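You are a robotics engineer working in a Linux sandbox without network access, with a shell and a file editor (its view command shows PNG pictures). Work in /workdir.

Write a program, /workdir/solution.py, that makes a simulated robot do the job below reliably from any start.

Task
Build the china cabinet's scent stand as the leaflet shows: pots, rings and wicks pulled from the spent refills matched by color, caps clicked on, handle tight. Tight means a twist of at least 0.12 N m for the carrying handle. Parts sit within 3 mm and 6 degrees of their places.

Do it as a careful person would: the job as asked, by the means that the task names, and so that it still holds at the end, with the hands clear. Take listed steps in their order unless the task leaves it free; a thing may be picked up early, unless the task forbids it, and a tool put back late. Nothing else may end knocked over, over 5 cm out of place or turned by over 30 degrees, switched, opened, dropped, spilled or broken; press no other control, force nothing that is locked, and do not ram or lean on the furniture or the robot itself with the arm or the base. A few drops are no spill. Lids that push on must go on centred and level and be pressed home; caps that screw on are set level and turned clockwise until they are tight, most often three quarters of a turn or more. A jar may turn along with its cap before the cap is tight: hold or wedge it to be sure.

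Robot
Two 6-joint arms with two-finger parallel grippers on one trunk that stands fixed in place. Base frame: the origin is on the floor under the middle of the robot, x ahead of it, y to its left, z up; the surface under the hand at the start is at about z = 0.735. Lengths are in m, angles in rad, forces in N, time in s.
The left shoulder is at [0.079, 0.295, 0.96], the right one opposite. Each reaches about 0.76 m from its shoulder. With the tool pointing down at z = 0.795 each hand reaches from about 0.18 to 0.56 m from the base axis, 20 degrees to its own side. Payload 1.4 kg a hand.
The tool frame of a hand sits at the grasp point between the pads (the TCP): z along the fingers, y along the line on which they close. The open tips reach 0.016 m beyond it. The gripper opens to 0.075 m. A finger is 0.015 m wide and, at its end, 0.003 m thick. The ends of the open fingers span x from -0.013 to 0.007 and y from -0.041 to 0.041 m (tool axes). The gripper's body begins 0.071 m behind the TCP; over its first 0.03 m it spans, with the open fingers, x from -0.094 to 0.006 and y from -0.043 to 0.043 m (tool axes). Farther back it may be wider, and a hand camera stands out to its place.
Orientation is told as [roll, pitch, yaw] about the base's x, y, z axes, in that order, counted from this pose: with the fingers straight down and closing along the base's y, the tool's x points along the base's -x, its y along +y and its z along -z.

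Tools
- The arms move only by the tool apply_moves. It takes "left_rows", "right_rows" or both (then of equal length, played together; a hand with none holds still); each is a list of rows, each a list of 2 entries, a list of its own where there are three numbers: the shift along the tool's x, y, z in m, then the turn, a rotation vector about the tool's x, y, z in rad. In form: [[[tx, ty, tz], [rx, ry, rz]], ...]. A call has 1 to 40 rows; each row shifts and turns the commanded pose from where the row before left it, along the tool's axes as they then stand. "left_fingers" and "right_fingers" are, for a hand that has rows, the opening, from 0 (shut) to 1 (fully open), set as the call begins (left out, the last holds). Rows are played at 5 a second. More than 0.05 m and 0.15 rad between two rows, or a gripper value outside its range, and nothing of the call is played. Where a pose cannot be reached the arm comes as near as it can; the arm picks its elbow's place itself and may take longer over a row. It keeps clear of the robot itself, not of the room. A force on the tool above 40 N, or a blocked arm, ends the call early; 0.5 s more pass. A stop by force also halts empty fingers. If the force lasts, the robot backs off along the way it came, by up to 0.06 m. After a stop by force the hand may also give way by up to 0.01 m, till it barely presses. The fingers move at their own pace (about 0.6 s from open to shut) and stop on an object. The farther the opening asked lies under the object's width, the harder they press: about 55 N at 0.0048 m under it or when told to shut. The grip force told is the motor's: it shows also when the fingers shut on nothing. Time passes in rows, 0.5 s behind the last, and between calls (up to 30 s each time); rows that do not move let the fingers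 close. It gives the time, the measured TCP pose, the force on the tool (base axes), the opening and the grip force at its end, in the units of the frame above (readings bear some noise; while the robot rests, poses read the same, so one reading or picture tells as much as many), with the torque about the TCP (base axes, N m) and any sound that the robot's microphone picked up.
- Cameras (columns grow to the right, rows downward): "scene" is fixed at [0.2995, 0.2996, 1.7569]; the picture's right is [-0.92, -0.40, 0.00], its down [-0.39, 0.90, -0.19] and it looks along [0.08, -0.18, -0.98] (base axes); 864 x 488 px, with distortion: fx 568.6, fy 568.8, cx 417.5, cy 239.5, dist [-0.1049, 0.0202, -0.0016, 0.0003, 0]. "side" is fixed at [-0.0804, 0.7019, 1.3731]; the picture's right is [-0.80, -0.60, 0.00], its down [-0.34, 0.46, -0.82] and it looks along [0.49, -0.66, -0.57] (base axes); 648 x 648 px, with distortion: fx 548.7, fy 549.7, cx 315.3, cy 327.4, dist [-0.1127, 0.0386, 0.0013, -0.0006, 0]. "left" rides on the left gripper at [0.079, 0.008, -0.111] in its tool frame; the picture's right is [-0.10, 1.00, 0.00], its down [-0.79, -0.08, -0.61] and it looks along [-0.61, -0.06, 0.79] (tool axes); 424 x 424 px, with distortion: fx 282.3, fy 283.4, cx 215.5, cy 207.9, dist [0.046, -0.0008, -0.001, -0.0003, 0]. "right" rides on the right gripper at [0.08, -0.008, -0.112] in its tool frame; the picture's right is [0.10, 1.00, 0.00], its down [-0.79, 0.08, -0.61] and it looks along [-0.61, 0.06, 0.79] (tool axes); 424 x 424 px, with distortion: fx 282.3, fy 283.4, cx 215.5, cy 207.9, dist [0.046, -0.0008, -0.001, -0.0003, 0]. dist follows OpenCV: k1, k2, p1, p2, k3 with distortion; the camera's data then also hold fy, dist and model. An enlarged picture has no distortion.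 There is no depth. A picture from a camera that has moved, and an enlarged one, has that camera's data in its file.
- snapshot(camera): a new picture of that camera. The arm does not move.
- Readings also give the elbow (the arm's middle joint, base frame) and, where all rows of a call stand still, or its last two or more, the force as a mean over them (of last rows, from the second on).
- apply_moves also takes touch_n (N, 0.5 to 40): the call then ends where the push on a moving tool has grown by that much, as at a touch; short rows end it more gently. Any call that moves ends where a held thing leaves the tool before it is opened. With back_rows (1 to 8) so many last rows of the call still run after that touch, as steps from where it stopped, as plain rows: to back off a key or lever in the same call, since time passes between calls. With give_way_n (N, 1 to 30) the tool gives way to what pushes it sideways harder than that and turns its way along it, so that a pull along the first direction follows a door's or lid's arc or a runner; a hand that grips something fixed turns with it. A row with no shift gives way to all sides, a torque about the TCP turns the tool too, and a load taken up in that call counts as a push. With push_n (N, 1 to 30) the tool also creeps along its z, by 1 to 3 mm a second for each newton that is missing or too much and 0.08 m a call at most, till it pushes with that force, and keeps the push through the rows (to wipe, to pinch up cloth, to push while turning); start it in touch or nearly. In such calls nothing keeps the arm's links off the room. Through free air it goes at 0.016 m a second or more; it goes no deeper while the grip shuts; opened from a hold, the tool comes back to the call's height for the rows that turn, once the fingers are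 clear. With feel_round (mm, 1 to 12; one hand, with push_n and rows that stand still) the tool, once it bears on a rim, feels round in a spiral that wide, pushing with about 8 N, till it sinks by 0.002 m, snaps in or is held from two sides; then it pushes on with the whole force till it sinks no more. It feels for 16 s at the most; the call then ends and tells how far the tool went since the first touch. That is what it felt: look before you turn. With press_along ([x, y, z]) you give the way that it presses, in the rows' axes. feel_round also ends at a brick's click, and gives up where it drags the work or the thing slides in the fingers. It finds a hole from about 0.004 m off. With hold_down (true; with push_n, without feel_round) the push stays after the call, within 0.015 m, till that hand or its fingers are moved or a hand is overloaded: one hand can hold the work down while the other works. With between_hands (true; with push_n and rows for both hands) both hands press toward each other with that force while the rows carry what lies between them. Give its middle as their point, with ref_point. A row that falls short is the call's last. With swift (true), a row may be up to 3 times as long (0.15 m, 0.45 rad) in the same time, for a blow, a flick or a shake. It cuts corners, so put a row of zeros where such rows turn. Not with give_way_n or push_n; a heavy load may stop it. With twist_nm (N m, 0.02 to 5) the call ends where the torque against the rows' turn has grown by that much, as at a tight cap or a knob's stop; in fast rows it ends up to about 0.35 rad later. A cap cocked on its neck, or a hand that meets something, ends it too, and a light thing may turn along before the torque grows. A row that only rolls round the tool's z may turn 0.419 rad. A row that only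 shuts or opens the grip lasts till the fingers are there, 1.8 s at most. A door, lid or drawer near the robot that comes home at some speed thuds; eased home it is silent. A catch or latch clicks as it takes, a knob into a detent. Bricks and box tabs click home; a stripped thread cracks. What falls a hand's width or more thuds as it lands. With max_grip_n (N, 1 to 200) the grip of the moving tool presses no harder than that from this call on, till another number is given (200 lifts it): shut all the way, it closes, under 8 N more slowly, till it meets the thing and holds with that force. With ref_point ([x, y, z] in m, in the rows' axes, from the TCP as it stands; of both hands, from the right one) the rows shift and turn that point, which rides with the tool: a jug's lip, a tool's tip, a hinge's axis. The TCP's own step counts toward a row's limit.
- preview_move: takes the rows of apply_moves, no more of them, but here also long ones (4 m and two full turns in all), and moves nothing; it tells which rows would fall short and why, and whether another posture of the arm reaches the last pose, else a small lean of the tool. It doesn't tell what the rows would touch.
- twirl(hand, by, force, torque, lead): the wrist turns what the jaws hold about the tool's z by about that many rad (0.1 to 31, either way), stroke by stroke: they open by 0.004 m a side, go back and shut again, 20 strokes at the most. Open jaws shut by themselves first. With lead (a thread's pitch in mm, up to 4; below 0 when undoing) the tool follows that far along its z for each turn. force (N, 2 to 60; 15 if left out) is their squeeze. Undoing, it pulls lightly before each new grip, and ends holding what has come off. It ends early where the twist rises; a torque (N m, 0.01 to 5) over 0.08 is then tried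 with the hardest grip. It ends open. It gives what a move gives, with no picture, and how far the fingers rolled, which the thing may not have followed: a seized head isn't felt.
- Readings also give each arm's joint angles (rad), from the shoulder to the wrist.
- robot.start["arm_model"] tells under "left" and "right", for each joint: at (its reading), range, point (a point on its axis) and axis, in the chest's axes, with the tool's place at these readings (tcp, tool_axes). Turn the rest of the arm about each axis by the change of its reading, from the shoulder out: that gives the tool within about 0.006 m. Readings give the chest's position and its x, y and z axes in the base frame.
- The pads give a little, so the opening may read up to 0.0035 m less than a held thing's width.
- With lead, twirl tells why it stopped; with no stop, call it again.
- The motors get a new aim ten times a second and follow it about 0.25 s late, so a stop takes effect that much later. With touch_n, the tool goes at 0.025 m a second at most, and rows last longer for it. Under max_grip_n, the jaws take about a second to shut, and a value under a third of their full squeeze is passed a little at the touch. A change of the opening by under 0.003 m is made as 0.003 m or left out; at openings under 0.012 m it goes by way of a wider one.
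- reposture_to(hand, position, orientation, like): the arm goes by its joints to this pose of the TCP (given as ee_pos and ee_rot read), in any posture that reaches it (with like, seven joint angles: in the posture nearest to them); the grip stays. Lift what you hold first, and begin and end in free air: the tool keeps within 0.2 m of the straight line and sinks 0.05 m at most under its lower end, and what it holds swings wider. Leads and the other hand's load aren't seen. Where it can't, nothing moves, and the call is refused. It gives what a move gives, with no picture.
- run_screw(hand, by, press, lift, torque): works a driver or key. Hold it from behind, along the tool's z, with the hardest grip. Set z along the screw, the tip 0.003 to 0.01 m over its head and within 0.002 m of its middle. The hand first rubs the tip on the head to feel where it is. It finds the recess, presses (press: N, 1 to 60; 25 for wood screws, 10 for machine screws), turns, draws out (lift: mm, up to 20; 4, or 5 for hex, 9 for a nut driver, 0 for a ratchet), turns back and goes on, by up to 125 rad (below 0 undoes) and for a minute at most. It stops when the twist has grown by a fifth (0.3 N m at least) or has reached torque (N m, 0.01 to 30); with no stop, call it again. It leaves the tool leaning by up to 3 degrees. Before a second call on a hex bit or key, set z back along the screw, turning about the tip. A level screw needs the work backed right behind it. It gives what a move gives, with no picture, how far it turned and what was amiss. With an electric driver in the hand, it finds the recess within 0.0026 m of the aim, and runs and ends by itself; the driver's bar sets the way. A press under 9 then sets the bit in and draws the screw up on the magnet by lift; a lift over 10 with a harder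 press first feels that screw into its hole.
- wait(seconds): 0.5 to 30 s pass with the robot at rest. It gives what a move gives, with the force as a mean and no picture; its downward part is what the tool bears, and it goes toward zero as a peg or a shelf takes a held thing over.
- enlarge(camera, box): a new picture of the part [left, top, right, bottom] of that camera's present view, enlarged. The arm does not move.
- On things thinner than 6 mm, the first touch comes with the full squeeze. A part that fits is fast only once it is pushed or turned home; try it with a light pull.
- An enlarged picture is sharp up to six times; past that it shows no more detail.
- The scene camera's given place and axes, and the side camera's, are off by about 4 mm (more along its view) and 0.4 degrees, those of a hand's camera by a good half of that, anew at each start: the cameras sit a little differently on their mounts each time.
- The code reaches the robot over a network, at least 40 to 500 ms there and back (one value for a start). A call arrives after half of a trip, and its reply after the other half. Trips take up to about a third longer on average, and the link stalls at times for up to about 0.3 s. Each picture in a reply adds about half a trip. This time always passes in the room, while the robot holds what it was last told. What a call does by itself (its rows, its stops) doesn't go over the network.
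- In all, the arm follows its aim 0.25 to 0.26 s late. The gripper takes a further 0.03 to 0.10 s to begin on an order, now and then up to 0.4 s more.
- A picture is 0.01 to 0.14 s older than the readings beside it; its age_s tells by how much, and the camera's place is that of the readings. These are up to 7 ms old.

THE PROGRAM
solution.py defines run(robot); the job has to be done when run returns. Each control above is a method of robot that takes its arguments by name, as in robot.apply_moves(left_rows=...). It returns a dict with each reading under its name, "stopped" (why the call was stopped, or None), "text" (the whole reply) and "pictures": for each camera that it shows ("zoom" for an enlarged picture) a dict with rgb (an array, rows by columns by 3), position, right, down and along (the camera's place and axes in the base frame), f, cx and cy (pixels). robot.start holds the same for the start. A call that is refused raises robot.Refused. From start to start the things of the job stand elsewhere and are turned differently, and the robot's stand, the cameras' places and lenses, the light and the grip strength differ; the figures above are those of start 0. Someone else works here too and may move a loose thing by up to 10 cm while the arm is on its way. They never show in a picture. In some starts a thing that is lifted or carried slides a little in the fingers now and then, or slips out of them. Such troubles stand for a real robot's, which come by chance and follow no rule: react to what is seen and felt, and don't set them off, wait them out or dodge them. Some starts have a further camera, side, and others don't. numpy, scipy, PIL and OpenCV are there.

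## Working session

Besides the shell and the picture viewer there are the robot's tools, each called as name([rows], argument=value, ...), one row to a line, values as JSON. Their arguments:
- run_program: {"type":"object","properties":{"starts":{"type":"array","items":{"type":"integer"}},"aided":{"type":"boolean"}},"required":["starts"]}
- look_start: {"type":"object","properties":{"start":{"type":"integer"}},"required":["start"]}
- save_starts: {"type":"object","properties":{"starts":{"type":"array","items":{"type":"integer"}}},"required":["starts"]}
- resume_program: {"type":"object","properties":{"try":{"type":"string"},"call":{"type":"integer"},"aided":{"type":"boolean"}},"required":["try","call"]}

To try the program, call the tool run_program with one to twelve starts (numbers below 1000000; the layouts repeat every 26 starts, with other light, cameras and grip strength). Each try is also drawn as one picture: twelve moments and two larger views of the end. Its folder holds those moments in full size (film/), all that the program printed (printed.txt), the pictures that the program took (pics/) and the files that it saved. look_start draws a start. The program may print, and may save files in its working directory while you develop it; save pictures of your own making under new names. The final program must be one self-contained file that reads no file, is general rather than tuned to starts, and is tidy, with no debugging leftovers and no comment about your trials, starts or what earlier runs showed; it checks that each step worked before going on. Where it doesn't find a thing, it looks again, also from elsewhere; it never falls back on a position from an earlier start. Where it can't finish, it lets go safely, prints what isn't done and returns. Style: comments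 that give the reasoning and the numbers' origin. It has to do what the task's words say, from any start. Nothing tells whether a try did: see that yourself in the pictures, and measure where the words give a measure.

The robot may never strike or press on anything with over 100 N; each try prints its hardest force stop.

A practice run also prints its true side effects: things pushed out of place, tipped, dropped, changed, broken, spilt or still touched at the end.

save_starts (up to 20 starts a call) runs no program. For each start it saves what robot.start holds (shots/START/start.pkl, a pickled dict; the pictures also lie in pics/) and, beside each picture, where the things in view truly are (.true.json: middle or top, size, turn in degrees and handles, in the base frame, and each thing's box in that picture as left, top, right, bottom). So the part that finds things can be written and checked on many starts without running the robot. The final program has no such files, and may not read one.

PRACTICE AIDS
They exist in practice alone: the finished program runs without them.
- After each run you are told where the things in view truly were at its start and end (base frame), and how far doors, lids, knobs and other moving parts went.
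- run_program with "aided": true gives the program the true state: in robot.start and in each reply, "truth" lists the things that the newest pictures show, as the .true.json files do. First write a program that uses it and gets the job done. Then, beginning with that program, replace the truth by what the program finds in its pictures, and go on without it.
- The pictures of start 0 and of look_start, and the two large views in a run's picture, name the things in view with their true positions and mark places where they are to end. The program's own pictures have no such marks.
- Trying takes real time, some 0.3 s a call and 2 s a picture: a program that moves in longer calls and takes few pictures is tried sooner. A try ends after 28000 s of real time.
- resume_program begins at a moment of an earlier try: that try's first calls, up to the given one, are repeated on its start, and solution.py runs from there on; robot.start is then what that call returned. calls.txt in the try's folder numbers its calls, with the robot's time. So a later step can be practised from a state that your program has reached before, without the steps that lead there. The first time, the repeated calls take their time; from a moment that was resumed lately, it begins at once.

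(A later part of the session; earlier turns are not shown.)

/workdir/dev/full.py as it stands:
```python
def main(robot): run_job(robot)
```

run_program(starts=[69,73,75,63,71,57,58,60], aided=true)

```text
start 69: the program ran to its end; ended at 658 s after 389 calls; force stops 1, the hardest at 40 N; side effects: spent lilac tipped; picture: runs/034_start69/film.png
truly, at the start (base frame, m): yellow scent pot middle [0.331, -0.076, 0.773], turned -173.0 degrees; yellow wick middle [0.365, 0.332, 0.788], turned -99.0 degrees; purple scent pot middle [0.32, 0.229, 0.773], turned 127.0 degrees; purple wick middle [0.365, -0.138, 0.788], turned -93.0 degrees; red scent pot middle [0.435, -0.048, 0.773], turned -90.0 degrees; red wick middle [0.44, 0.427, 0.788], turned -87.0 degrees; green scent pot middle [0.435, 0.242, 0.773], turned -90.0 degrees; green wick middle [0.44, -0.233, 0.788], turned -81.0 degrees; pierced cap middle [0.491, 0.28, 0.759], turned -157.0 degrees; pierced cap middle [0.492, -0.053, 0.759], turned -146.0 degrees; pierced cap middle [0.559, 0.314, 0.759], turned 13.0 degrees; pierced cap middle [0.504, -0.163, 0.759], turned -147.0 degrees; carrying handle middle [0.565, 0.097, 0.808], turned 0.0 degrees; lemon refill bottle middle [0.365, 0.332, 0.773], turned -99.0 degrees; marble scent stand middle [0.43, 0.097, 0.758], turned -90.0 degrees; grey baize board middle [0.45, 0.097, 0.745], turned -90.0 degrees
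truly, at the end (base frame, m): yellow scent pot middle [0.331, -0.076, 0.773], turned -173.0 degrees; yellow wick middle [0.365, 0.332, 0.788], turned -99.0 degrees; purple scent pot middle [0.473, 0.053, 0.789], turned 102.0 degrees; purple wick middle [0.434, -0.076, 0.746], turned -119.0 degrees; red scent pot middle [0.435, -0.048, 0.773], turned -90.0 degrees; red wick middle [0.44, 0.427, 0.788], turned -87.0 degrees; green scent pot middle [0.435, 0.242, 0.773], turned -90.0 degrees; green wick middle [0.44, -0.233, 0.788], turned -81.0 degrees; pierced cap middle [0.489, 0.285, 0.759], turned 115.0 degrees; pierced cap middle [0.489, -0.049, 0.759], turned 125.0 degrees; pierced cap middle [0.559, 0.315, 0.759], turned 96.0 degrees; pierced cap middle [0.504, -0.162, 0.759], turned 130.0 degrees; carrying handle middle [0.565, 0.097, 0.808], turned 0.0 degrees; lemon refill bottle middle [0.365, 0.332, 0.773], turned -99.0 degrees; cherry refill bottle middle [0.44, 0.427, 0.773], turned -87.0 degrees; pine refill bottle middle [0.44, -0.233, 0.773], turned -81.0 degrees
 SCENARIO 2
[  81 t  131 r  231 c  28] Setback: the purple refill has slipped from the left hand.
[ 103 t  167 r  291 c  42] Setback: the fingers shut to 0.0 mm on the purple refill.
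[ 122 t  199 r  345 c  57] Setback: the fingers shut to 0.0 mm on the purple refill.
[ 143 t  235 r  402 c  71] Setback: the fingers shut to 0.0 mm on the purple refill.
[ 164 t  270 r  466 c  86] Setback: the fingers shut to 0.0 mm on the purple refill.
[ 186 t  304 r  522 c 100] Setback: the fingers shut to 0.0 mm on the purple refill.
[ 207 t  336 r  574 c 115] Setback: the fingers shut to 0.0 mm on the purple refill.
[ 229 t  372 r  621 c 129] Setback: the right arm stopped: stopped in row 1 (right hand): the force on the tool passed its limit at 40 N (the readings are from after the stop); the commanded pose is now the measured one.
[ 251 t  411 r  683 c 146] Setback: the fingers shut to 0.0 mm on the purple refill.
[ 270 t  449 r  757 c 163] Setback: the fingers shut to 0.0 mm on the purple refill.
[ 290 t  485 r  820 c 178] Setback: the fingers shut to 0.0 mm on the purple refill.
[ 348 t  598 r 1021 c 210] Setback: the purple wick has slipped from the left hand.
[ 373 t  640 r 1098 c 218] Setback: the right arm stopped: stopped in row 9 (left hand): the held thing left the tool; the commanded pose is now the measured one.
[ 389 t  657 r 1131 c 231] Not done: purple wick, purple empty refill

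start 73: the program ran to its end; ended at 531 s after 259 calls; force stops 0; side effects: none; picture: runs/034_start73/film.png
truly, at the start (base frame, m): yellow scent pot middle [0.294, -0.018, 0.773], turned 68.0 degrees; yellow wick middle [0.365, 0.332, 0.788], turned -99.0 degrees; purple scent pot middle [0.3, 0.265, 0.773], turned -134.0 degrees; purple wick middle [0.365, -0.138, 0.788], turned -93.0 degrees; red scent pot middle [0.47, -0.068, 0.773], turned -61.0 degrees; red wick middle [0.44, 0.427, 0.788], turned -87.0 degrees; green scent pot middle [0.408, 0.237, 0.773], turned -141.0 degrees; green wick middle [0.44, -0.233, 0.788], turned -81.0 degrees; pierced cap middle [0.495, 0.262, 0.759], turned -8.0 degrees; pierced cap middle [0.571, -0.003, 0.759], turned -12.0 degrees; pierced cap middle [0.578, 0.332, 0.759], turned 163.0 degrees; pierced cap middle [0.531, -0.172, 0.759], turned 135.0 degrees; carrying handle middle [0.565, 0.097, 0.808], turned 0.0 degrees; lilac refill bottle middle [0.365, -0.138, 0.773], turned -93.0 degrees; pine refill bottle middle [0.44, -0.233, 0.773], turned -81.0 degrees; lemon refill bottle middle [0.365, 0.332, 0.773], turned -99.0 degrees
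truly, at the end (base frame, m): yellow scent pot middle [0.294, -0.018, 0.773], turned 68.0 degrees; yellow wick middle [0.365, 0.332, 0.788], turned -99.0 degrees; purple scent pot middle [0.474, 0.054, 0.789], turned -111.0 degrees; purple wick middle [0.475, 0.053, 0.807], turned -169.0 degrees; red scent pot middle [0.47, -0.068, 0.773], turned -61.0 degrees; red wick middle [0.44, 0.427, 0.788], turned -87.0 degrees; green scent pot middle [0.408, 0.237, 0.773], turned -141.0 degrees; green wick middle [0.44, -0.233, 0.788], turned -81.0 degrees; pierced cap middle [0.496, 0.267, 0.759], turned 80.0 degrees; pierced cap middle [0.572, 0.003, 0.759], turned 77.0 degrees; pierced cap middle [0.577, 0.331, 0.759], turned -113.0 degrees; pierced cap middle [0.531, -0.173, 0.759], turned -142.0 degrees; carrying handle middle [0.565, 0.097, 0.808], turned 0.0 degrees; lemon refill bottle middle [0.365, 0.332, 0.773], turned -99.0 degrees; cherry refill bottle middle [0.44, 0.427, 0.773], turned -87.0 degrees; pine refill bottle middle [0.44, -0.233, 0.773], turned -81.0 degrees
 SCENARIO 2
[  72 t  143 r  221 c  25] Setback: the purple refill has slipped from the left hand.
[ 108 t  215 r  340 c  36] Setback: the purple wick has slipped from the left hand.
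[ 217 t  461 r  761 c  94] Setback: the fingers shut to 0.0 mm on the purple wick.
[ 259 t  528 r  889 c 109] The scent stand is built.

start 75: the program ran to its end; ended at 432 s after 197 calls; force stops 0; side effects: none; picture: runs/034_start75/film.png
truly, at the start (base frame, m): yellow scent pot middle [0.307, 0.037, 0.773], turned 21.0 degrees; yellow wick middle [0.365, 0.332, 0.788], turned -99.0 degrees; purple scent pot middle [0.349, 0.253, 0.773], turned -99.0 degrees; purple wick middle [0.365, -0.138, 0.788], turned -93.0 degrees; red scent pot middle [0.435, -0.048, 0.773], turned -90.0 degrees; red wick middle [0.44, 0.427, 0.788], turned -87.0 degrees; green scent pot middle [0.436, 0.222, 0.773], turned -159.0 degrees; green wick middle [0.44, -0.233, 0.788], turned -81.0 degrees; pierced cap middle [0.606, 0.288, 0.759], turned 53.0 degrees; pierced cap middle [0.554, 0.023, 0.759], turned -111.0 degrees; pierced cap middle [0.604, 0.337, 0.759], turned 171.0 degrees; pierced cap middle [0.46, -0.109, 0.759], turned -100.0 degrees; carrying handle middle [0.565, 0.097, 0.808], turned 0.0 degrees; lilac refill bottle middle [0.365, -0.138, 0.773], turned -93.0 degrees; pine refill bottle middle [0.44, -0.233, 0.773], turned -81.0 degrees; lemon refill bottle middle [0.365, 0.332, 0.773], turned -99.0 degrees
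truly, at the end (base frame, m): yellow scent pot middle [0.307, 0.037, 0.773], turned 21.0 degrees; yellow wick middle [0.365, 0.332, 0.788], turned -99.0 degrees; purple scent pot middle [0.349, 0.253, 0.773], turned -99.0 degrees; purple wick middle [0.365, -0.138, 0.788], turned -93.0 degrees; red scent pot middle [0.435, -0.048, 0.773], turned -90.0 degrees; red wick middle [0.44, 0.427, 0.788], turned -87.0 degrees; green scent pot middle [0.436, 0.222, 0.773], turned -159.0 degrees; green wick middle [0.44, -0.233, 0.788], turned -81.0 degrees; pierced cap middle [0.606, 0.288, 0.759], turned 54.0 degrees; pierced cap middle [0.555, 0.023, 0.759], turned -111.0 degrees; pierced cap middle [0.605, 0.337, 0.759], turned 171.0 degrees; pierced cap middle [0.46, -0.109, 0.759], turned -100.0 degrees; carrying handle middle [0.433, 0.101, 0.827], turned 64.0 degrees; lemon refill bottle middle [0.365, 0.332, 0.773], turned -99.0 degrees; cherry refill bottle middle [0.44, 0.427, 0.773], turned -87.0 degrees; pine refill bottle middle [0.44, -0.233, 0.773], turned -81.0 degrees
 SCENARIO 3
[  46 t   88 r  138 c  17] Setback: the handle has slipped from the left hand.
[  87 t  176 r  286 c  51] Setback: the left arm stopped: stopped in row 4 (left hand): the held thing left the tool; the commanded pose is now the measured one.
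[ 106 t  216 r  354 c  68] Setback: the right arm stopped: stopped in row 4 (right hand): the held thing left the tool; the commanded pose is now the measured one.
[ 197 t  432 r  787 c 107] The scent stand is built.

start 63: the program ran to its end; ended at 465 s after 222 calls; force stops 0; side effects: none; picture: runs/034_start63/film.png
truly, at the start (base frame, m): yellow scent pot middle [0.319, -0.052, 0.773], turned 56.0 degrees; yellow wick middle [0.365, 0.332, 0.788], turned -99.0 degrees; purple scent pot middle [0.363, 0.24, 0.773], turned 77.0 degrees; purple wick middle [0.365, -0.138, 0.788], turned -93.0 degrees; red scent pot middle [0.443, -0.023, 0.773], turned -30.0 degrees; red wick middle [0.44, 0.427, 0.788], turned -87.0 degrees; green scent pot middle [0.462, 0.282, 0.773], turned 43.0 degrees; green wick middle [0.44, -0.233, 0.788], turned -81.0 degrees; pierced cap middle [0.606, 0.265, 0.759], turned 45.0 degrees; pierced cap middle [0.607, -0.052, 0.759], turned 38.0 degrees; pierced cap middle [0.601, 0.35, 0.759], turned 99.0 degrees; pierced cap middle [0.588, -0.11, 0.759], turned 159.0 degrees; carrying handle middle [0.565, 0.097, 0.808], turned 0.0 degrees; lemon refill bottle middle [0.365, 0.332, 0.773], turned -99.0 degrees; cherry refill bottle middle [0.44, 0.427, 0.773], turned -87.0 degrees; pine refill bottle middle [0.44, -0.233, 0.773], turned -81.0 degrees
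truly, at the end (base frame, m): yellow scent pot middle [0.319, -0.052, 0.773], turned 56.0 degrees; yellow wick middle [0.365, 0.332, 0.788], turned -99.0 degrees; purple scent pot middle [0.363, 0.24, 0.773], turned 77.0 degrees; purple wick middle [0.365, -0.138, 0.788], turned -93.0 degrees; red scent pot middle [0.443, -0.023, 0.773], turned -30.0 degrees; red wick middle [0.44, 0.427, 0.788], turned -87.0 degrees; green scent pot middle [0.387, 0.054, 0.789], turned 15.0 degrees; green wick middle [0.388, 0.054, 0.807], turned -49.0 degrees; pierced cap middle [0.606, 0.265, 0.759], turned 45.0 degrees; pierced cap middle [0.607, -0.052, 0.759], turned 38.0 degrees; pierced cap middle [0.601, 0.35, 0.759], turned 99.0 degrees; pierced cap middle [0.588, -0.11, 0.759], turned 159.0 degrees; carrying handle middle [0.565, 0.097, 0.808], turned 0.0 degrees; lemon refill bottle middle [0.365, 0.332, 0.773], turned -99.0 degrees; cherry refill bottle middle [0.44, 0.427, 0.773], turned -87.0 degrees; lilac refill bottle middle [0.365, -0.138, 0.773], turned -93.0 degrees
 SCENARIO 1
[  36 t   76 r  121 c  19] Setback: the green pot is not where it was.
[  98 t  163 r  278 c  39] Setback: fake.
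[ 114 t  180 r  331 c  48] Setback: the green empty refill has fallen off its wick.
[ 144 t  228 r  438 c  80] Setback: the green empty refill is out of reach.
[ 150 t  246 r  491 c  97] Setback: the green empty refill is out of reach.
[ 156 t  265 r  537 c 113] Setback: the green empty refill is out of reach.
[ 162 t  282 r  569 c 129] Setback: the green empty refill is out of reach.
[ 168 t  300 r  606 c 145] Setback: the green empty refill is out of reach.
[ 174 t  318 r  641 c 162] Setback: the green empty refill is out of reach.
[ 180 t  337 r  693 c 181] Setback: the green empty refill is out of reach.
[ 186 t  357 r  740 c 197] Setback: the green empty refill is out of reach.
[ 192 t  375 r  773 c 213] Setback: the green empty refill is out of reach.
[ 198 t  392 r  814 c 229] Setback: the green empty refill is out of reach.
[ 204 t  410 r  847 c 245] Setback: the green empty refill is out of reach.
[ 210 t  428 r  895 c 262] Setback: the green empty refill is out of reach.
[ 216 t  446 r  929 c 279] Setback: the green empty refill is out of reach.
[ 222 t  464 r  960 c 293] Not done: green empty refill

start 71: the program ran to its end; ended at 504 s after 266 calls; force stops 0; side effects: none; picture: runs/034_start71/film.png
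truly, at the start (base frame, m): yellow scent pot middle [0.366, -0.032, 0.773], turned -173.0 degrees; yellow wick middle [0.415, 0.332, 0.788], turned -99.0 degrees; purple scent pot middle [0.367, 0.255, 0.773], turned -48.0 degrees; purple wick middle [0.415, -0.138, 0.788], turned -93.0 degrees; red scent pot middle [0.471, -0.063, 0.773], turned 5.0 degrees; red wick middle [0.49, 0.427, 0.788], turned -87.0 degrees; green scent pot middle [0.546, 0.217, 0.773], turned 106.0 degrees; green wick middle [0.49, -0.233, 0.788], turned -81.0 degrees; pierced cap middle [0.725, 0.188, 0.751], turned 116.0 degrees; pierced cap middle [0.614, -0.068, 0.759], turned -145.0 degrees; pierced cap middle [0.567, 0.283, 0.759], turned 158.0 degrees; pierced cap middle [0.629, -0.171, 0.759], turned -41.0 degrees; carrying handle middle [0.615, 0.097, 0.808], turned 0.0 degrees; marble scent stand middle [0.48, 0.097, 0.758], turned -90.0 degrees; lemon refill bottle middle [0.415, 0.332, 0.773], turned -99.0 degrees; grey baize board middle [0.5, 0.097, 0.745], turned -90.0 degrees
truly, at the end (base frame, m): yellow scent pot middle [0.366, -0.032, 0.773], turned -173.0 degrees; yellow wick middle [0.415, 0.332, 0.788], turned -99.0 degrees; purple scent pot middle [0.367, 0.255, 0.773], turned -48.0 degrees; purple wick middle [0.415, -0.138, 0.788], turned -93.0 degrees; red scent pot middle [0.455, -0.078, 0.773], turned 25.0 degrees; red wick middle [0.49, 0.427, 0.788], turned -87.0 degrees; green scent pot middle [0.437, 0.054, 0.789], turned 82.0 degrees; green wick middle [0.438, 0.054, 0.807], turned -59.0 degrees; pierced cap middle [0.725, 0.188, 0.751], turned 116.0 degrees; pierced cap middle [0.611, -0.064, 0.759], turned 126.0 degrees; pierced cap middle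 [0.568, 0.284, 0.759], turned 75.0 degrees; pierced cap middle [0.628, -0.171, 0.759], turned -125.0 degrees; carrying handle middle [0.615, 0.097, 0.808], turned 0.0 degrees; lemon refill bottle middle [0.415, 0.332, 0.773], turned -99.0 degrees; cherry refill bottle middle [0.49, 0.427, 0.773], turned -87.0 degrees; pine refill bottle middle [0.492, -0.224, 0.773], turned 56.0 degrees
 SCENARIO 1
[  87 t  157 r  266 c  30] Setback: fake.
[ 104 t  175 r  328 c  39] Setback: the green empty refill has fallen off its wick.
[ 266 t  502 r  943 c 170] The scent stand is built.

start 57: the program ran to its end; ended at 548 s after 278 calls; force stops 0; side effects: none; picture: runs/034_start57/film.png
truly, at the start (base frame, m): yellow scent pot middle [0.368, -0.119, 0.773], turned 162.0 degrees; yellow wick middle [0.365, 0.282, 0.788], turned -99.0 degrees; purple scent pot middle [0.337, 0.189, 0.773], turned 101.0 degrees; purple wick middle [0.365, -0.188, 0.788], turned -93.0 degrees; red scent pot middle [0.473, -0.069, 0.773], turned -84.0 degrees; red wick middle [0.44, 0.377, 0.788], turned -87.0 degrees; green scent pot middle [0.434, 0.17, 0.773], turned 146.0 degrees; green wick middle [0.44, -0.283, 0.788], turned -81.0 degrees; pierced cap middle [0.497, 0.189, 0.759], turned 103.0 degrees; pierced cap middle [0.606, -0.034, 0.759], turned 100.0 degrees; pierced cap middle [0.58, 0.276, 0.759], turned 156.0 degrees; pierced cap middle [0.552, -0.176, 0.759], turned -153.0 degrees; carrying handle middle [0.565, 0.047, 0.808], turned 0.0 degrees; lilac refill bottle middle [0.365, -0.188, 0.773], turned -93.0 degrees; pine refill bottle middle [0.44, -0.283, 0.773], turned -81.0 degrees; lemon refill bottle middle [0.365, 0.282, 0.773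], turned -99.0 degrees
truly, at the end (base frame, m): yellow scent pot middle [0.473, 0.089, 0.789], turned -174.0 degrees; yellow wick middle [0.472, 0.089, 0.807], turned -128.0 degrees; purple scent pot middle [0.337, 0.189, 0.773], turned 101.0 degrees; purple wick middle [0.365, -0.188, 0.788], turned -93.0 degrees; red scent pot middle [0.525, -0.073, 0.773], turned -83.0 degrees; red wick middle [0.44, 0.377, 0.788], turned -87.0 degrees; green scent pot middle [0.434, 0.17, 0.773], turned 146.0 degrees; green wick middle [0.44, -0.283, 0.788], turned -81.0 degrees; pierced cap middle [0.492, 0.188, 0.759], turned -168.0 degrees; pierced cap middle [0.601, -0.035, 0.759], turned -172.0 degrees; pierced cap middle [0.58, 0.275, 0.759], turned -121.0 degrees; pierced cap middle [0.552, -0.175, 0.759], turned 123.0 degrees; carrying handle middle [0.565, 0.047, 0.808], turned 0.0 degrees; lemon refill bottle middle [0.364, 0.281, 0.773], turned 55.0 degrees; cherry refill bottle middle [0.44, 0.377, 0.773], turned -87.0 degrees; pine refill bottle middle [0.44, -0.283, 0.773], turned -81.0 degrees
 SCENARIO 0
[  82 t  153 r  256 c  26] Setback: fake.
[  98 t  171 r  307 c  33] Setback: the yellow empty refill has fallen off its wick.
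[ 164 t  309 r  554 c  77] Setback: the fingers shut to 0.0 mm on the yellow empty refill.
[ 195 t  376 r  648 c 100] Setback: the fingers shut to 0.0 mm on the yellow empty refill.
[ 211 t  412 r  712 c 112] Setback: the fingers shut to 25.7 mm on the yellow empty refill.
[ 278 t  546 r  955 c 151] The scent stand is built.

start 58: the program ran to its end; ended at 504 s after 234 calls; force stops 0; side effects: none; picture: runs/034_start58/film.png
truly, at the start (base frame, m): yellow scent pot middle [0.35, -0.048, 0.773], turned -90.0 degrees; yellow wick middle [0.365, 0.332, 0.788], turned -99.0 degrees; purple scent pot middle [0.39, 0.245, 0.773], turned -166.0 degrees; purple wick middle [0.365, -0.138, 0.788], turned -93.0 degrees; red scent pot middle [0.419, -0.048, 0.773], turned -139.0 degrees; red wick middle [0.44, 0.427, 0.788], turned -87.0 degrees; green scent pot middle [0.48, 0.233, 0.773], turned 30.0 degrees; green wick middle [0.44, -0.233, 0.788], turned -81.0 degrees; pierced cap middle [0.545, 0.227, 0.764], turned 0.0 degrees; pierced cap middle [0.563, -0.051, 0.759], turned 91.0 degrees; pierced cap middle [0.588, 0.303, 0.759], turned 159.0 degrees; pierced cap middle [0.56, -0.184, 0.759], turned -1.0 degrees; carrying handle middle [0.565, 0.097, 0.808], turned 0.0 degrees; lilac refill bottle middle [0.365, -0.138, 0.773], turned -93.0 degrees; pine refill bottle middle [0.44, -0.233, 0.773], turned -81.0 degrees; lemon refill bottle middle [0.365, 0.332, 0.773], turned -99.0 degrees
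truly, at the end (base frame, m): yellow scent pot middle [0.35, -0.048, 0.773], turned -90.0 degrees; yellow wick middle [0.364, 0.335, 0.788], turned -97.0 degrees; purple scent pot middle [0.39, 0.245, 0.773], turned -166.0 degrees; purple wick middle [0.365, -0.138, 0.788], turned -93.0 degrees; red scent pot middle [0.419, -0.048, 0.773], turned -139.0 degrees; red wick middle [0.44, 0.427, 0.788], turned -87.0 degrees; green scent pot middle [0.48, 0.233, 0.773], turned 30.0 degrees; green wick middle [0.44, -0.233, 0.788], turned -81.0 degrees; pierced cap middle [0.545, 0.227, 0.764], turned 0.0 degrees; pierced cap middle [0.557, -0.051, 0.759], turned 180.0 degrees; pierced cap middle [0.586, 0.298, 0.759], turned -112.0 degrees; pierced cap middle [0.56, -0.185, 0.759], turned -85.0 degrees; carrying handle middle [0.414, 0.324, 0.756], turned -60.0 degrees; lemon refill bottle middle [0.364, 0.335, 0.773], turned -97.0 degrees; cherry refill bottle middle [0.44, 0.427, 0.773], turned -87.0 degrees; pine refill bottle middle [0.44, -0.233, 0.773], turned -81.0 degrees
 SCENARIO 3
[  48 t  100 r  150 c  17] Setback: the handle has slipped from the left hand.
[  67 t  140 r  213 c  35] Setback: the fingers shut to 0.0 mm on the handle.
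[ 138 t  283 r  484 c  96] Setback: the handle is out of reach.
[ 146 t  301 r  534 c 110] Setback: the handle is out of reach.
[ 154 t  320 r  585 c 125] Setback: the handle is out of reach.
[ 162 t  339 r  619 c 139] Setback: the handle is out of reach.
[ 170 t  357 r  658 c 154] Setback: the handle is out of reach.
[ 178 t  376 r  692 c 167] Setback: the handle is out of reach.
[ 186 t  394 r  737 c 182] Setback: the handle is out of reach.
[ 194 t  413 r  788 c 196] Setback: the handle is out of reach.
[ 202 t  431 r  820 c 208] Setback: the handle is out of reach.
[ 210 t  447 r  862 c 222] Setback: the handle is out of reach.
[ 218 t  465 r  894 c 235] Setback: the handle is out of reach.
[ 226 t  482 r  942 c 249] Setback: the handle is out of reach.
[ 234 t  501 r  975 c 262] Not done: handle

start 60: the program ran to its end; ended at 303 s after 178 calls; force stops 0; side effects: none; picture: runs/034_start60/film.png
truly, at the start (base frame, m): yellow scent pot middle [0.328, -0.089, 0.773], turned -45.0 degrees; yellow wick middle [0.365, 0.282, 0.788], turned -99.0 degrees; purple scent pot middle [0.35, 0.192, 0.773], turned -90.0 degrees; purple wick middle [0.365, -0.188, 0.788], turned -93.0 degrees; red scent pot middle [0.435, -0.098, 0.773], turned -90.0 degrees; red wick middle [0.44, 0.377, 0.788], turned -87.0 degrees; green scent pot middle [0.451, 0.227, 0.773], turned 115.0 degrees; green wick middle [0.44, -0.283, 0.788], turned -81.0 degrees; pierced cap middle [0.597, 0.194, 0.759], turned -6.0 degrees; pierced cap middle [0.492, -0.067, 0.759], turned 7.0 degrees; pierced cap middle [0.6, 0.292, 0.759], turned -30.0 degrees; pierced cap middle [0.565, -0.213, 0.759], turned -39.0 degrees; carrying handle middle [0.565, 0.047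, 0.808], turned 0.0 degrees; lilac refill bottle middle [0.365, -0.188, 0.773], turned -93.0 degrees; pine refill bottle middle [0.44, -0.283, 0.773], turned -81.0 degrees; cherry refill bottle middle [0.44, 0.377, 0.773], turned -87.0 degrees
truly, at the end (base frame, m): yellow scent pot middle [0.473, 0.09, 0.789], turned -9.0 degrees; yellow wick middle [0.472, 0.089, 0.807], turned -137.0 degrees; purple scent pot middle [0.35, 0.192, 0.773], turned -90.0 degrees; purple wick middle [0.365, -0.188, 0.788], turned -93.0 degrees; red scent pot middle [0.433, -0.1, 0.773], turned -90.0 degrees; red wick middle [0.44, 0.377, 0.788], turned -87.0 degrees; green scent pot middle [0.397, 0.176, 0.773], turned 104.0 degrees; green wick middle [0.44, -0.283, 0.788], turned -81.0 degrees; pierced cap middle [0.597, 0.189, 0.759], turned -89.0 degrees; pierced cap middle [0.541, -0.126, 0.759], turned 136.0 degrees; pierced cap middle [0.598, 0.288, 0.759], turned -111.0 degrees; pierced cap middle [0.564, -0.214, 0.759], turned -119.0 degrees; carrying handle middle [0.565, 0.047, 0.808], turned 0.0 degrees; lemon refill bottle middle [0.369, 0.263, 0.773], turned 62.0 degrees; cherry refill bottle middle [0.44, 0.377, 0.773], turned -87.0 degrees; pine refill bottle middle [0.44, -0.283, 0.773], turned -81.0 degrees
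 SCENARIO 0
[  84 t  141 r  238 c  30] Setback: fake.
[ 100 t  159 r  289 c  38] Setback: the yellow empty refill has fallen off its wick.
[ 178 t  302 r  562 c  92] The scent stand is built.
```

```bash
cd /workdir; grep -v "check stand\|survey\|  stand" runs/034_start69/notes.txt | sed -n '12,75p' | cut -c1-200
```

```text
[  69 t  104 r  198 c  27] plan purple refill left cost 0.0 at [ 0.3655 -0.1383  0.7855] rest None
[  72 t  120 r  212 c  27]   close left purple refill  score 0.85 share 0.64/145 moved [ 4.  -1.2  2.5] [-1.6 -0.6 -0. ] est-true [ 4.5 -1.4  2.5] tilt 1.8/0 yaw 111/-93.0
[  76 t  124 r  217 c  27] clasp left purple refill lean 20 w 0.0054
[  78 t  126 r  223 c  28]   close left purple refill held score 0.89 share 0.70/114 moved [-1.4  2.7  1.2] [-0.9 -0.8 -0. ] est-true [4.7 0.6 4.1] tilt 2.4/1 yaw 127/-88.0
[  78 t  126 r  223 c  28] FAULT: dropping purple refill
Setback: the purple refill has slipped from the left hand.
[  93 t  141 r  266 c  41] plan purple refill right cost 0.6 at [ 0.3569 -0.2052  0.7637] rest None
[  96 t  160 r  281 c  41]   close right purple refill  score 0.79 share 0.56/141 moved [ 2.9  0.8 -4.4] [ 0.6 -0.2  6.6] est-true [ 2.8 -0.7  1.3] tilt 90.6/107 yaw -113/19.0
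[  97 t  160 r  284 c  42]   close right purple refill  score 0.74 share 0.47/117 moved [1.  1.  1.6] [ 18.  -10.3  10.7] est-true [ 1.1 -0.3  6.5] tilt 110.7/107 yaw -109/19.0
[ 103 t  167 r  291 c  42] clasp right purple refill lean 46 w 0.0
Setback: the fingers shut to 0.0 mm on the purple refill.
[ 115 t  175 r  322 c  55] plan purple refill right cost 1.0 at [ 0.3544 -0.2014  0.7637] rest None
[ 118 t  194 r  337 c  56]   close right purple refill  score 0.77 share 0.52/137 moved [ 5.7 -1.3 -4.3] [ 0.3 -0.1 -0.9] est-true [ 2.4 -0.2  1.4] tilt 90.3/107 yaw -106/22.0
[ 119 t  194 r  338 c  57]   close right purple refill  score 0.78 share 0.57/132 moved [ 6.5  4.1 -9. ] [ 6.7 -1.8 -1.7] est-true [ 3.1  5.3 -3.6] tilt 97.0/107 yaw -107/22.0
[ 122 t  199 r  345 c  57] clasp right purple refill lean 40 w 0.0
Setback: the fingers shut to 0.0 mm on the purple refill.
[ 134 t  207 r  376 c  70] plan purple refill right cost 1.9 at [ 0.3551 -0.2028  0.7637] rest [ 0.4208 -0.1383  0.8278]
[ 137 t  229 r  393 c  70]   close right purple refill  score 0.56 share 0.37/132 moved [ -4.2 -14.1  -1.3] [ 1.4 -0.8  0.6] est-true [ -5.2 -15.1   4.3] tilt 91.7/107 yaw -119/16.0
[ 138 t  229 r  395 c  71]   close right purple refill  score 0.67 share 0.47/129 moved [ 1.4 -3.3 -7. ] [ 9.7 -5.6  1.5] est-true [ 0.4 -4.2 -1.8] tilt 101.2/107 yaw -118/16.0
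[ 143 t  235 r  402 c  71] clasp right purple refill lean 50 w 0.0
Setback: the fingers shut to 0.0 mm on the purple refill.
[ 155 t  244 r  443 c  84] plan purple refill right cost 1.0 at [ 0.3426 -0.1926  0.7637] rest None
[ 158 t  263 r  459 c  85]   close right purple refill  score 0.77 share 0.51/126 moved [-0.9  2.8 -0.3] [ 4.1 -0.5  7.1] est-true [1.3 0.7 5.3] tilt 94.1/107 yaw -98/-7.0
[ 159 t  263 r  461 c  86]   close right purple refill  score 0.79 share 0.60/135 moved [ 3.9  6.3 -7. ] [-2.   0.6  1.2] est-true [ 5.9  4.2 -1.2] tilt 87.9/107 yaw -104/-7.0
[ 164 t  270 r  466 c  86] clasp right purple refill lean 38 w 0.0
Setback: the fingers shut to 0.0 mm on the purple refill.
[ 176 t  277 r  496 c  99] plan purple refill right cost 1.0 at [ 0.3425 -0.1901  0.7637] rest None
[ 179 t  296 r  513 c  99]   close right purple refill  score 0.85 share 0.65/130 moved [ 1.1 -0.5 -2. ] [ 7.1 -0.9  7.6] est-true [ 3.2 -1.1  3.4] tilt 97.2/107 yaw -97/-8.0
[ 180 t  296 r  516 c 100]   close right purple refill  score 0.80 share 0.72/137 moved [ 0.6  2.5 -8.4] [-0.2  0.   8.8] est-true [ 2.8  2.  -2.7] tilt 89.8/107 yaw -96/-8.0
[ 186 t  304 r  522 c 100] clasp right purple refill lean 40 w 0.0
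Setback: the fingers shut to 0.0 mm on the purple refill.
[ 198 t  311 r  550 c 113] plan purple refill right cost 1.0 at [ 0.3397 -0.1907  0.7637] rest None
[ 201 t  330 r  566 c 114]   close right purple refill  score 0.84 share 0.57/127 moved [ 1.2  0.5 -1.6] [ 5.5 -1.4  0.6] est-true [ 2.3 -1.5  3.9] tilt 95.7/107 yaw -104/-12.0
[ 202 t  330 r  569 c 115]   close right purple refill  score 0.86 share 0.73/94 moved [ 2.5  1.3 -5. ] [14.4 -3.9  2.8] est-true [ 3.6 -0.8  0.1] tilt 105.0/107 yaw -102/-12.0
[ 207 t  336 r  574 c 115] clasp right purple refill lean 40 w 0.0
Setback: the fingers shut to 0.0 mm on the purple refill.
[ 219 t  344 r  599 c 128] plan purple refill right cost 2.0 at [ 0.3396 -0.1887  0.7637] rest [ 0.4208 -0.1383  0.8278]
[ 222 t  364 r  613 c 128]   close right purple refill  score 0.57 share 0.38/132 moved [ 3.5  2.4 -3.9] [ 0.7 -0.2  0.6] est-true [3.5 2.3 1.7] tilt 90.7/107 yaw -104/-11.0
[ 223 t  364 r  615 c 129]   close right purple refill  score 0.72 share 0.49/122 moved [ 3.9  7.3 -6.5] [18.1 -4.8  0.9] est-true [ 3.9  7.3 -1.6] tilt 108.7/107 yaw -104/-11.0
[ 229 t  372 r  621 c 129] STOP right [-0.099   0.545   2.258   0.44   -0.9108 -1.295 ] 1 [-0.0996  0.5476  2.2587  0.4309 -0.8922 -1.2952] ['stops so far: 1, the hardest at 40 N', 'stopped in row 1 (
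Setback: the right arm stopped: stopped in row 1 (right hand): the force on the tool passed its limit at 40 N (the readings are from after the stop); the commanded pose is now the measured one.
[ 241 t  382 r  657 c 144] plan purple refill right cost 1.9 at [ 0.3356 -0.1822  0.7637] rest [ 0.4208 -0.1383  0.8278]
[ 244 t  404 r  674 c 145]   close right purple refill  score 0.62 share 0.34/136 moved [-0.3 -1.8  2.5] [ 1.1 -0.5 -9. ] est-true [-1.7 -1.3  8.1] tilt 91.2/107 yaw -114/-16.0
[ 245 t  404 r  676 c 146]   close right purple refill  score 0.82 share 0.65/123 moved [ 4.7 -0.8 -6.2] [15.  -4.  -1.1] est-true [ 3.6 -0.3 -1.2] tilt 105.5/107 yaw -106/-16.0
[ 251 t  411 r  683 c 146] clasp right purple refill lean 51 w 0.0
Setback: the fingers shut to 0.0 mm on the purple refill.
[ 263 t  421 r  733 c 161] plan purple refill right cost 1.9 at [ 0.3375 -0.1832  0.7637] rest [ 0.4208 -0.1383  0.8278]
[ 266 t  444 r  751 c 162]   close right purple refill  score 0.59 share 0.42/132 moved [  0.7 -13.   -1.7] [-1.2  0.3 -0. ] est-true [ -0.4 -13.6   4.1] tilt 88.8/107 yaw -105/-13.0
[ 267 t  444 r  753 c 163]   close right purple refill  score 0.75 share 0.57/123 moved [ 4.7 11.  -7.1] [18.5 -5.  -0.4] est-true [ 3.6 10.5 -2.2] tilt 109.1/107 yaw -105/-13.0
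[ 270 t  449 r  757 c 163] clasp right purple refill lean 52 w 0.0
Setback: the fingers shut to 0.0 mm on the purple refill.
[ 282 t  458 r  796 c 176] plan purple refill right cost 1.9 at [ 0.3377 -0.173   0.7637] rest [ 0.4208 -0.1383  0.8278]
[ 285 t  479 r  812 c 177]   close right purple refill  score 0.60 share 0.45/134 moved [ 3.8  7.8 -6.1] [ 0. -0. -0.] est-true [ 3.8  7.3 -0.4] tilt 90.0/107 yaw -105/-15.0
[ 286 t  479 r  814 c 178]   close right purple refill  score 0.78 share 0.68/121 moved [ 1.9 -0.9 -5.2] [16.7 -4.5  0.1] est-true [ 2.  -1.2 -0.2] tilt 107.3/107 yaw -105/-15.0
[ 290 t  485 r  820 c 178] clasp right purple refill lean 52 w 0.0
Setback: the fingers shut to 0.0 mm on the purple refill.
[ 302 t  495 r  860 c 192] plan purple refill right cost 0.6 at [ 0.3376 -0.1734  0.7637] rest [ 0.4217 -0.1394  0.7645]
[ 305 t  516 r  876 c 192]   close right purple refill  score 0.77 share 0.57/117 moved [ 2.2  2.4 -5.9] [ 5.3 -1.4  0.4] est-true [ 2.2  1.6 -0.4] tilt 95.5/107 yaw -105/-14.0
[ 306 t  516 r  878 c 193]   close right purple refill  score 0.83 share 0.79/113 moved [ 2.6  4.6 -7.4] [15.1 -4.   0.5] est-true [ 2.6  3.8 -2.4] tilt 105.6/107 yaw -104/-14.0
[ 310 t  522 r  884 c 193] clasp right purple refill lean 26 w 0.0051
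[ 316 t  532 r  899 c 193] down right purple refill [ 0.499  -0.1187  0.7637]
[ 324 t  536 r  940 c 207] plan purple refill left cost 1.0 at [ 0.457  -0.1271  0.7637] rest None
[ 327 t  560 r  957 c 208]   close left purple refill  score 0.91 share 0.80/136 moved [ 1.7 -1.2  1.4] [ 0.  -0.1 -0.2] est-true [ 3.3 -0.   2.1] tilt 90.1/91 yaw -165/-75.0
[ 332 t  565 r  963 c 208] clasp left purple refill lean 38 w 0.0054
```

View /workdir/runs/034_start63/film.png

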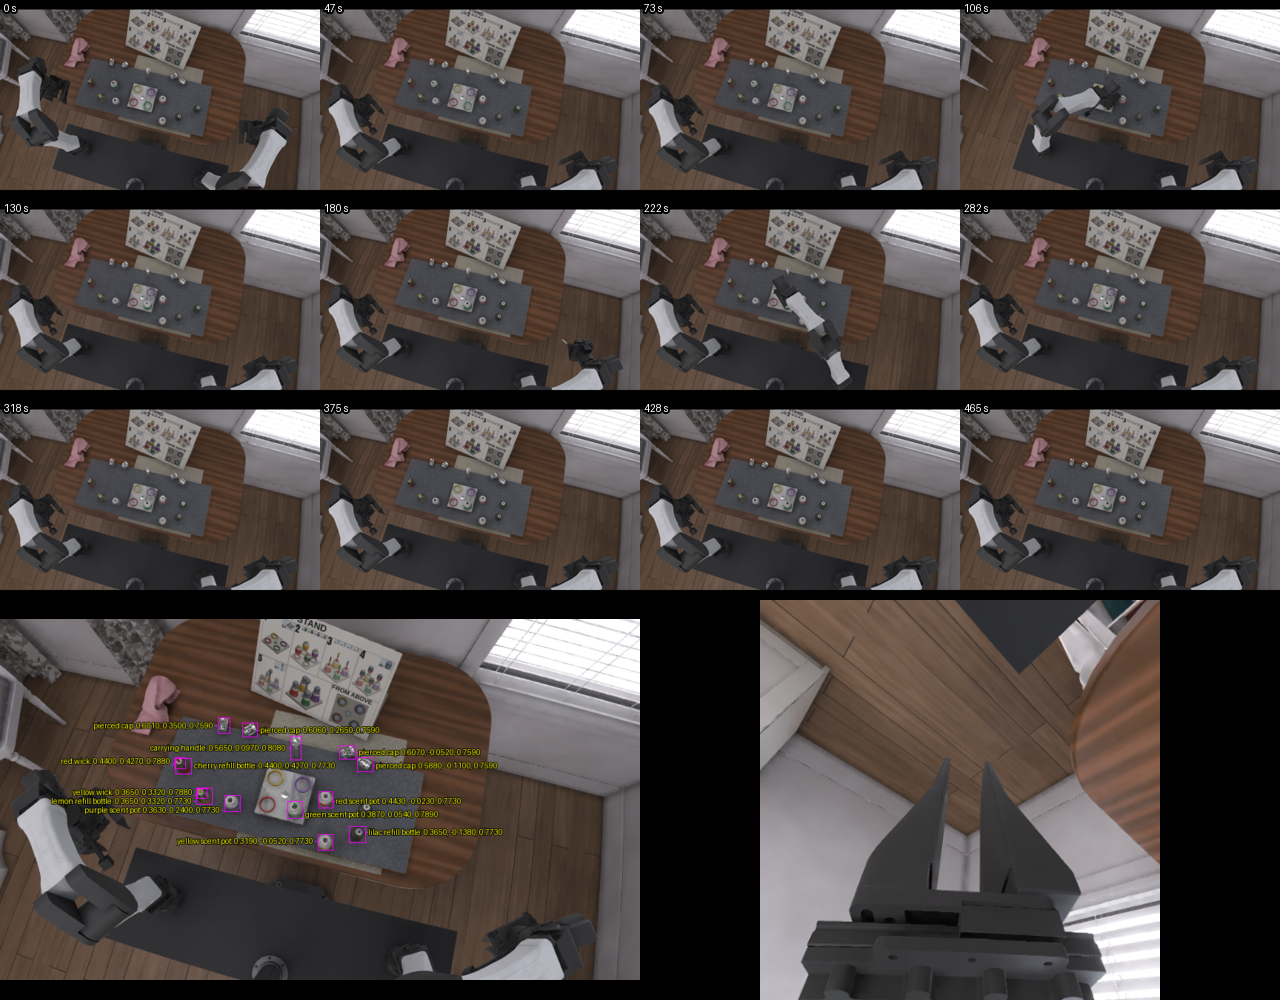

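```bash
cd /workdir; ls; wc -l src/*.py dev/xb.py dev/full.py dev/e35.py; cat dev/b.sh
```

```text
__pycache__
dev
pics
runs
shots
solution.py
src
src_v1
src_v2
src_v3
src_v4
start0
tmp
   421 src/a_base.py
   216 src/b_models.py
   193 src/c_room.py
   235 src/d_arm.py
   290 src/e_sight.py
   214 src/f_plan.py
   634 src/g_job.py
   116 dev/xb.py
     1 dev/full.py
    32 dev/e35.py
  2352 total
#!/bin/bash
# experiment build: library + helpers + given experiment files
cd /workdir; cat src/[a-g]_*.py dev/xb.py $(for f in "$@"; do echo dev/$f; done) > solution.py; python3 -m py_compile solution.py
```

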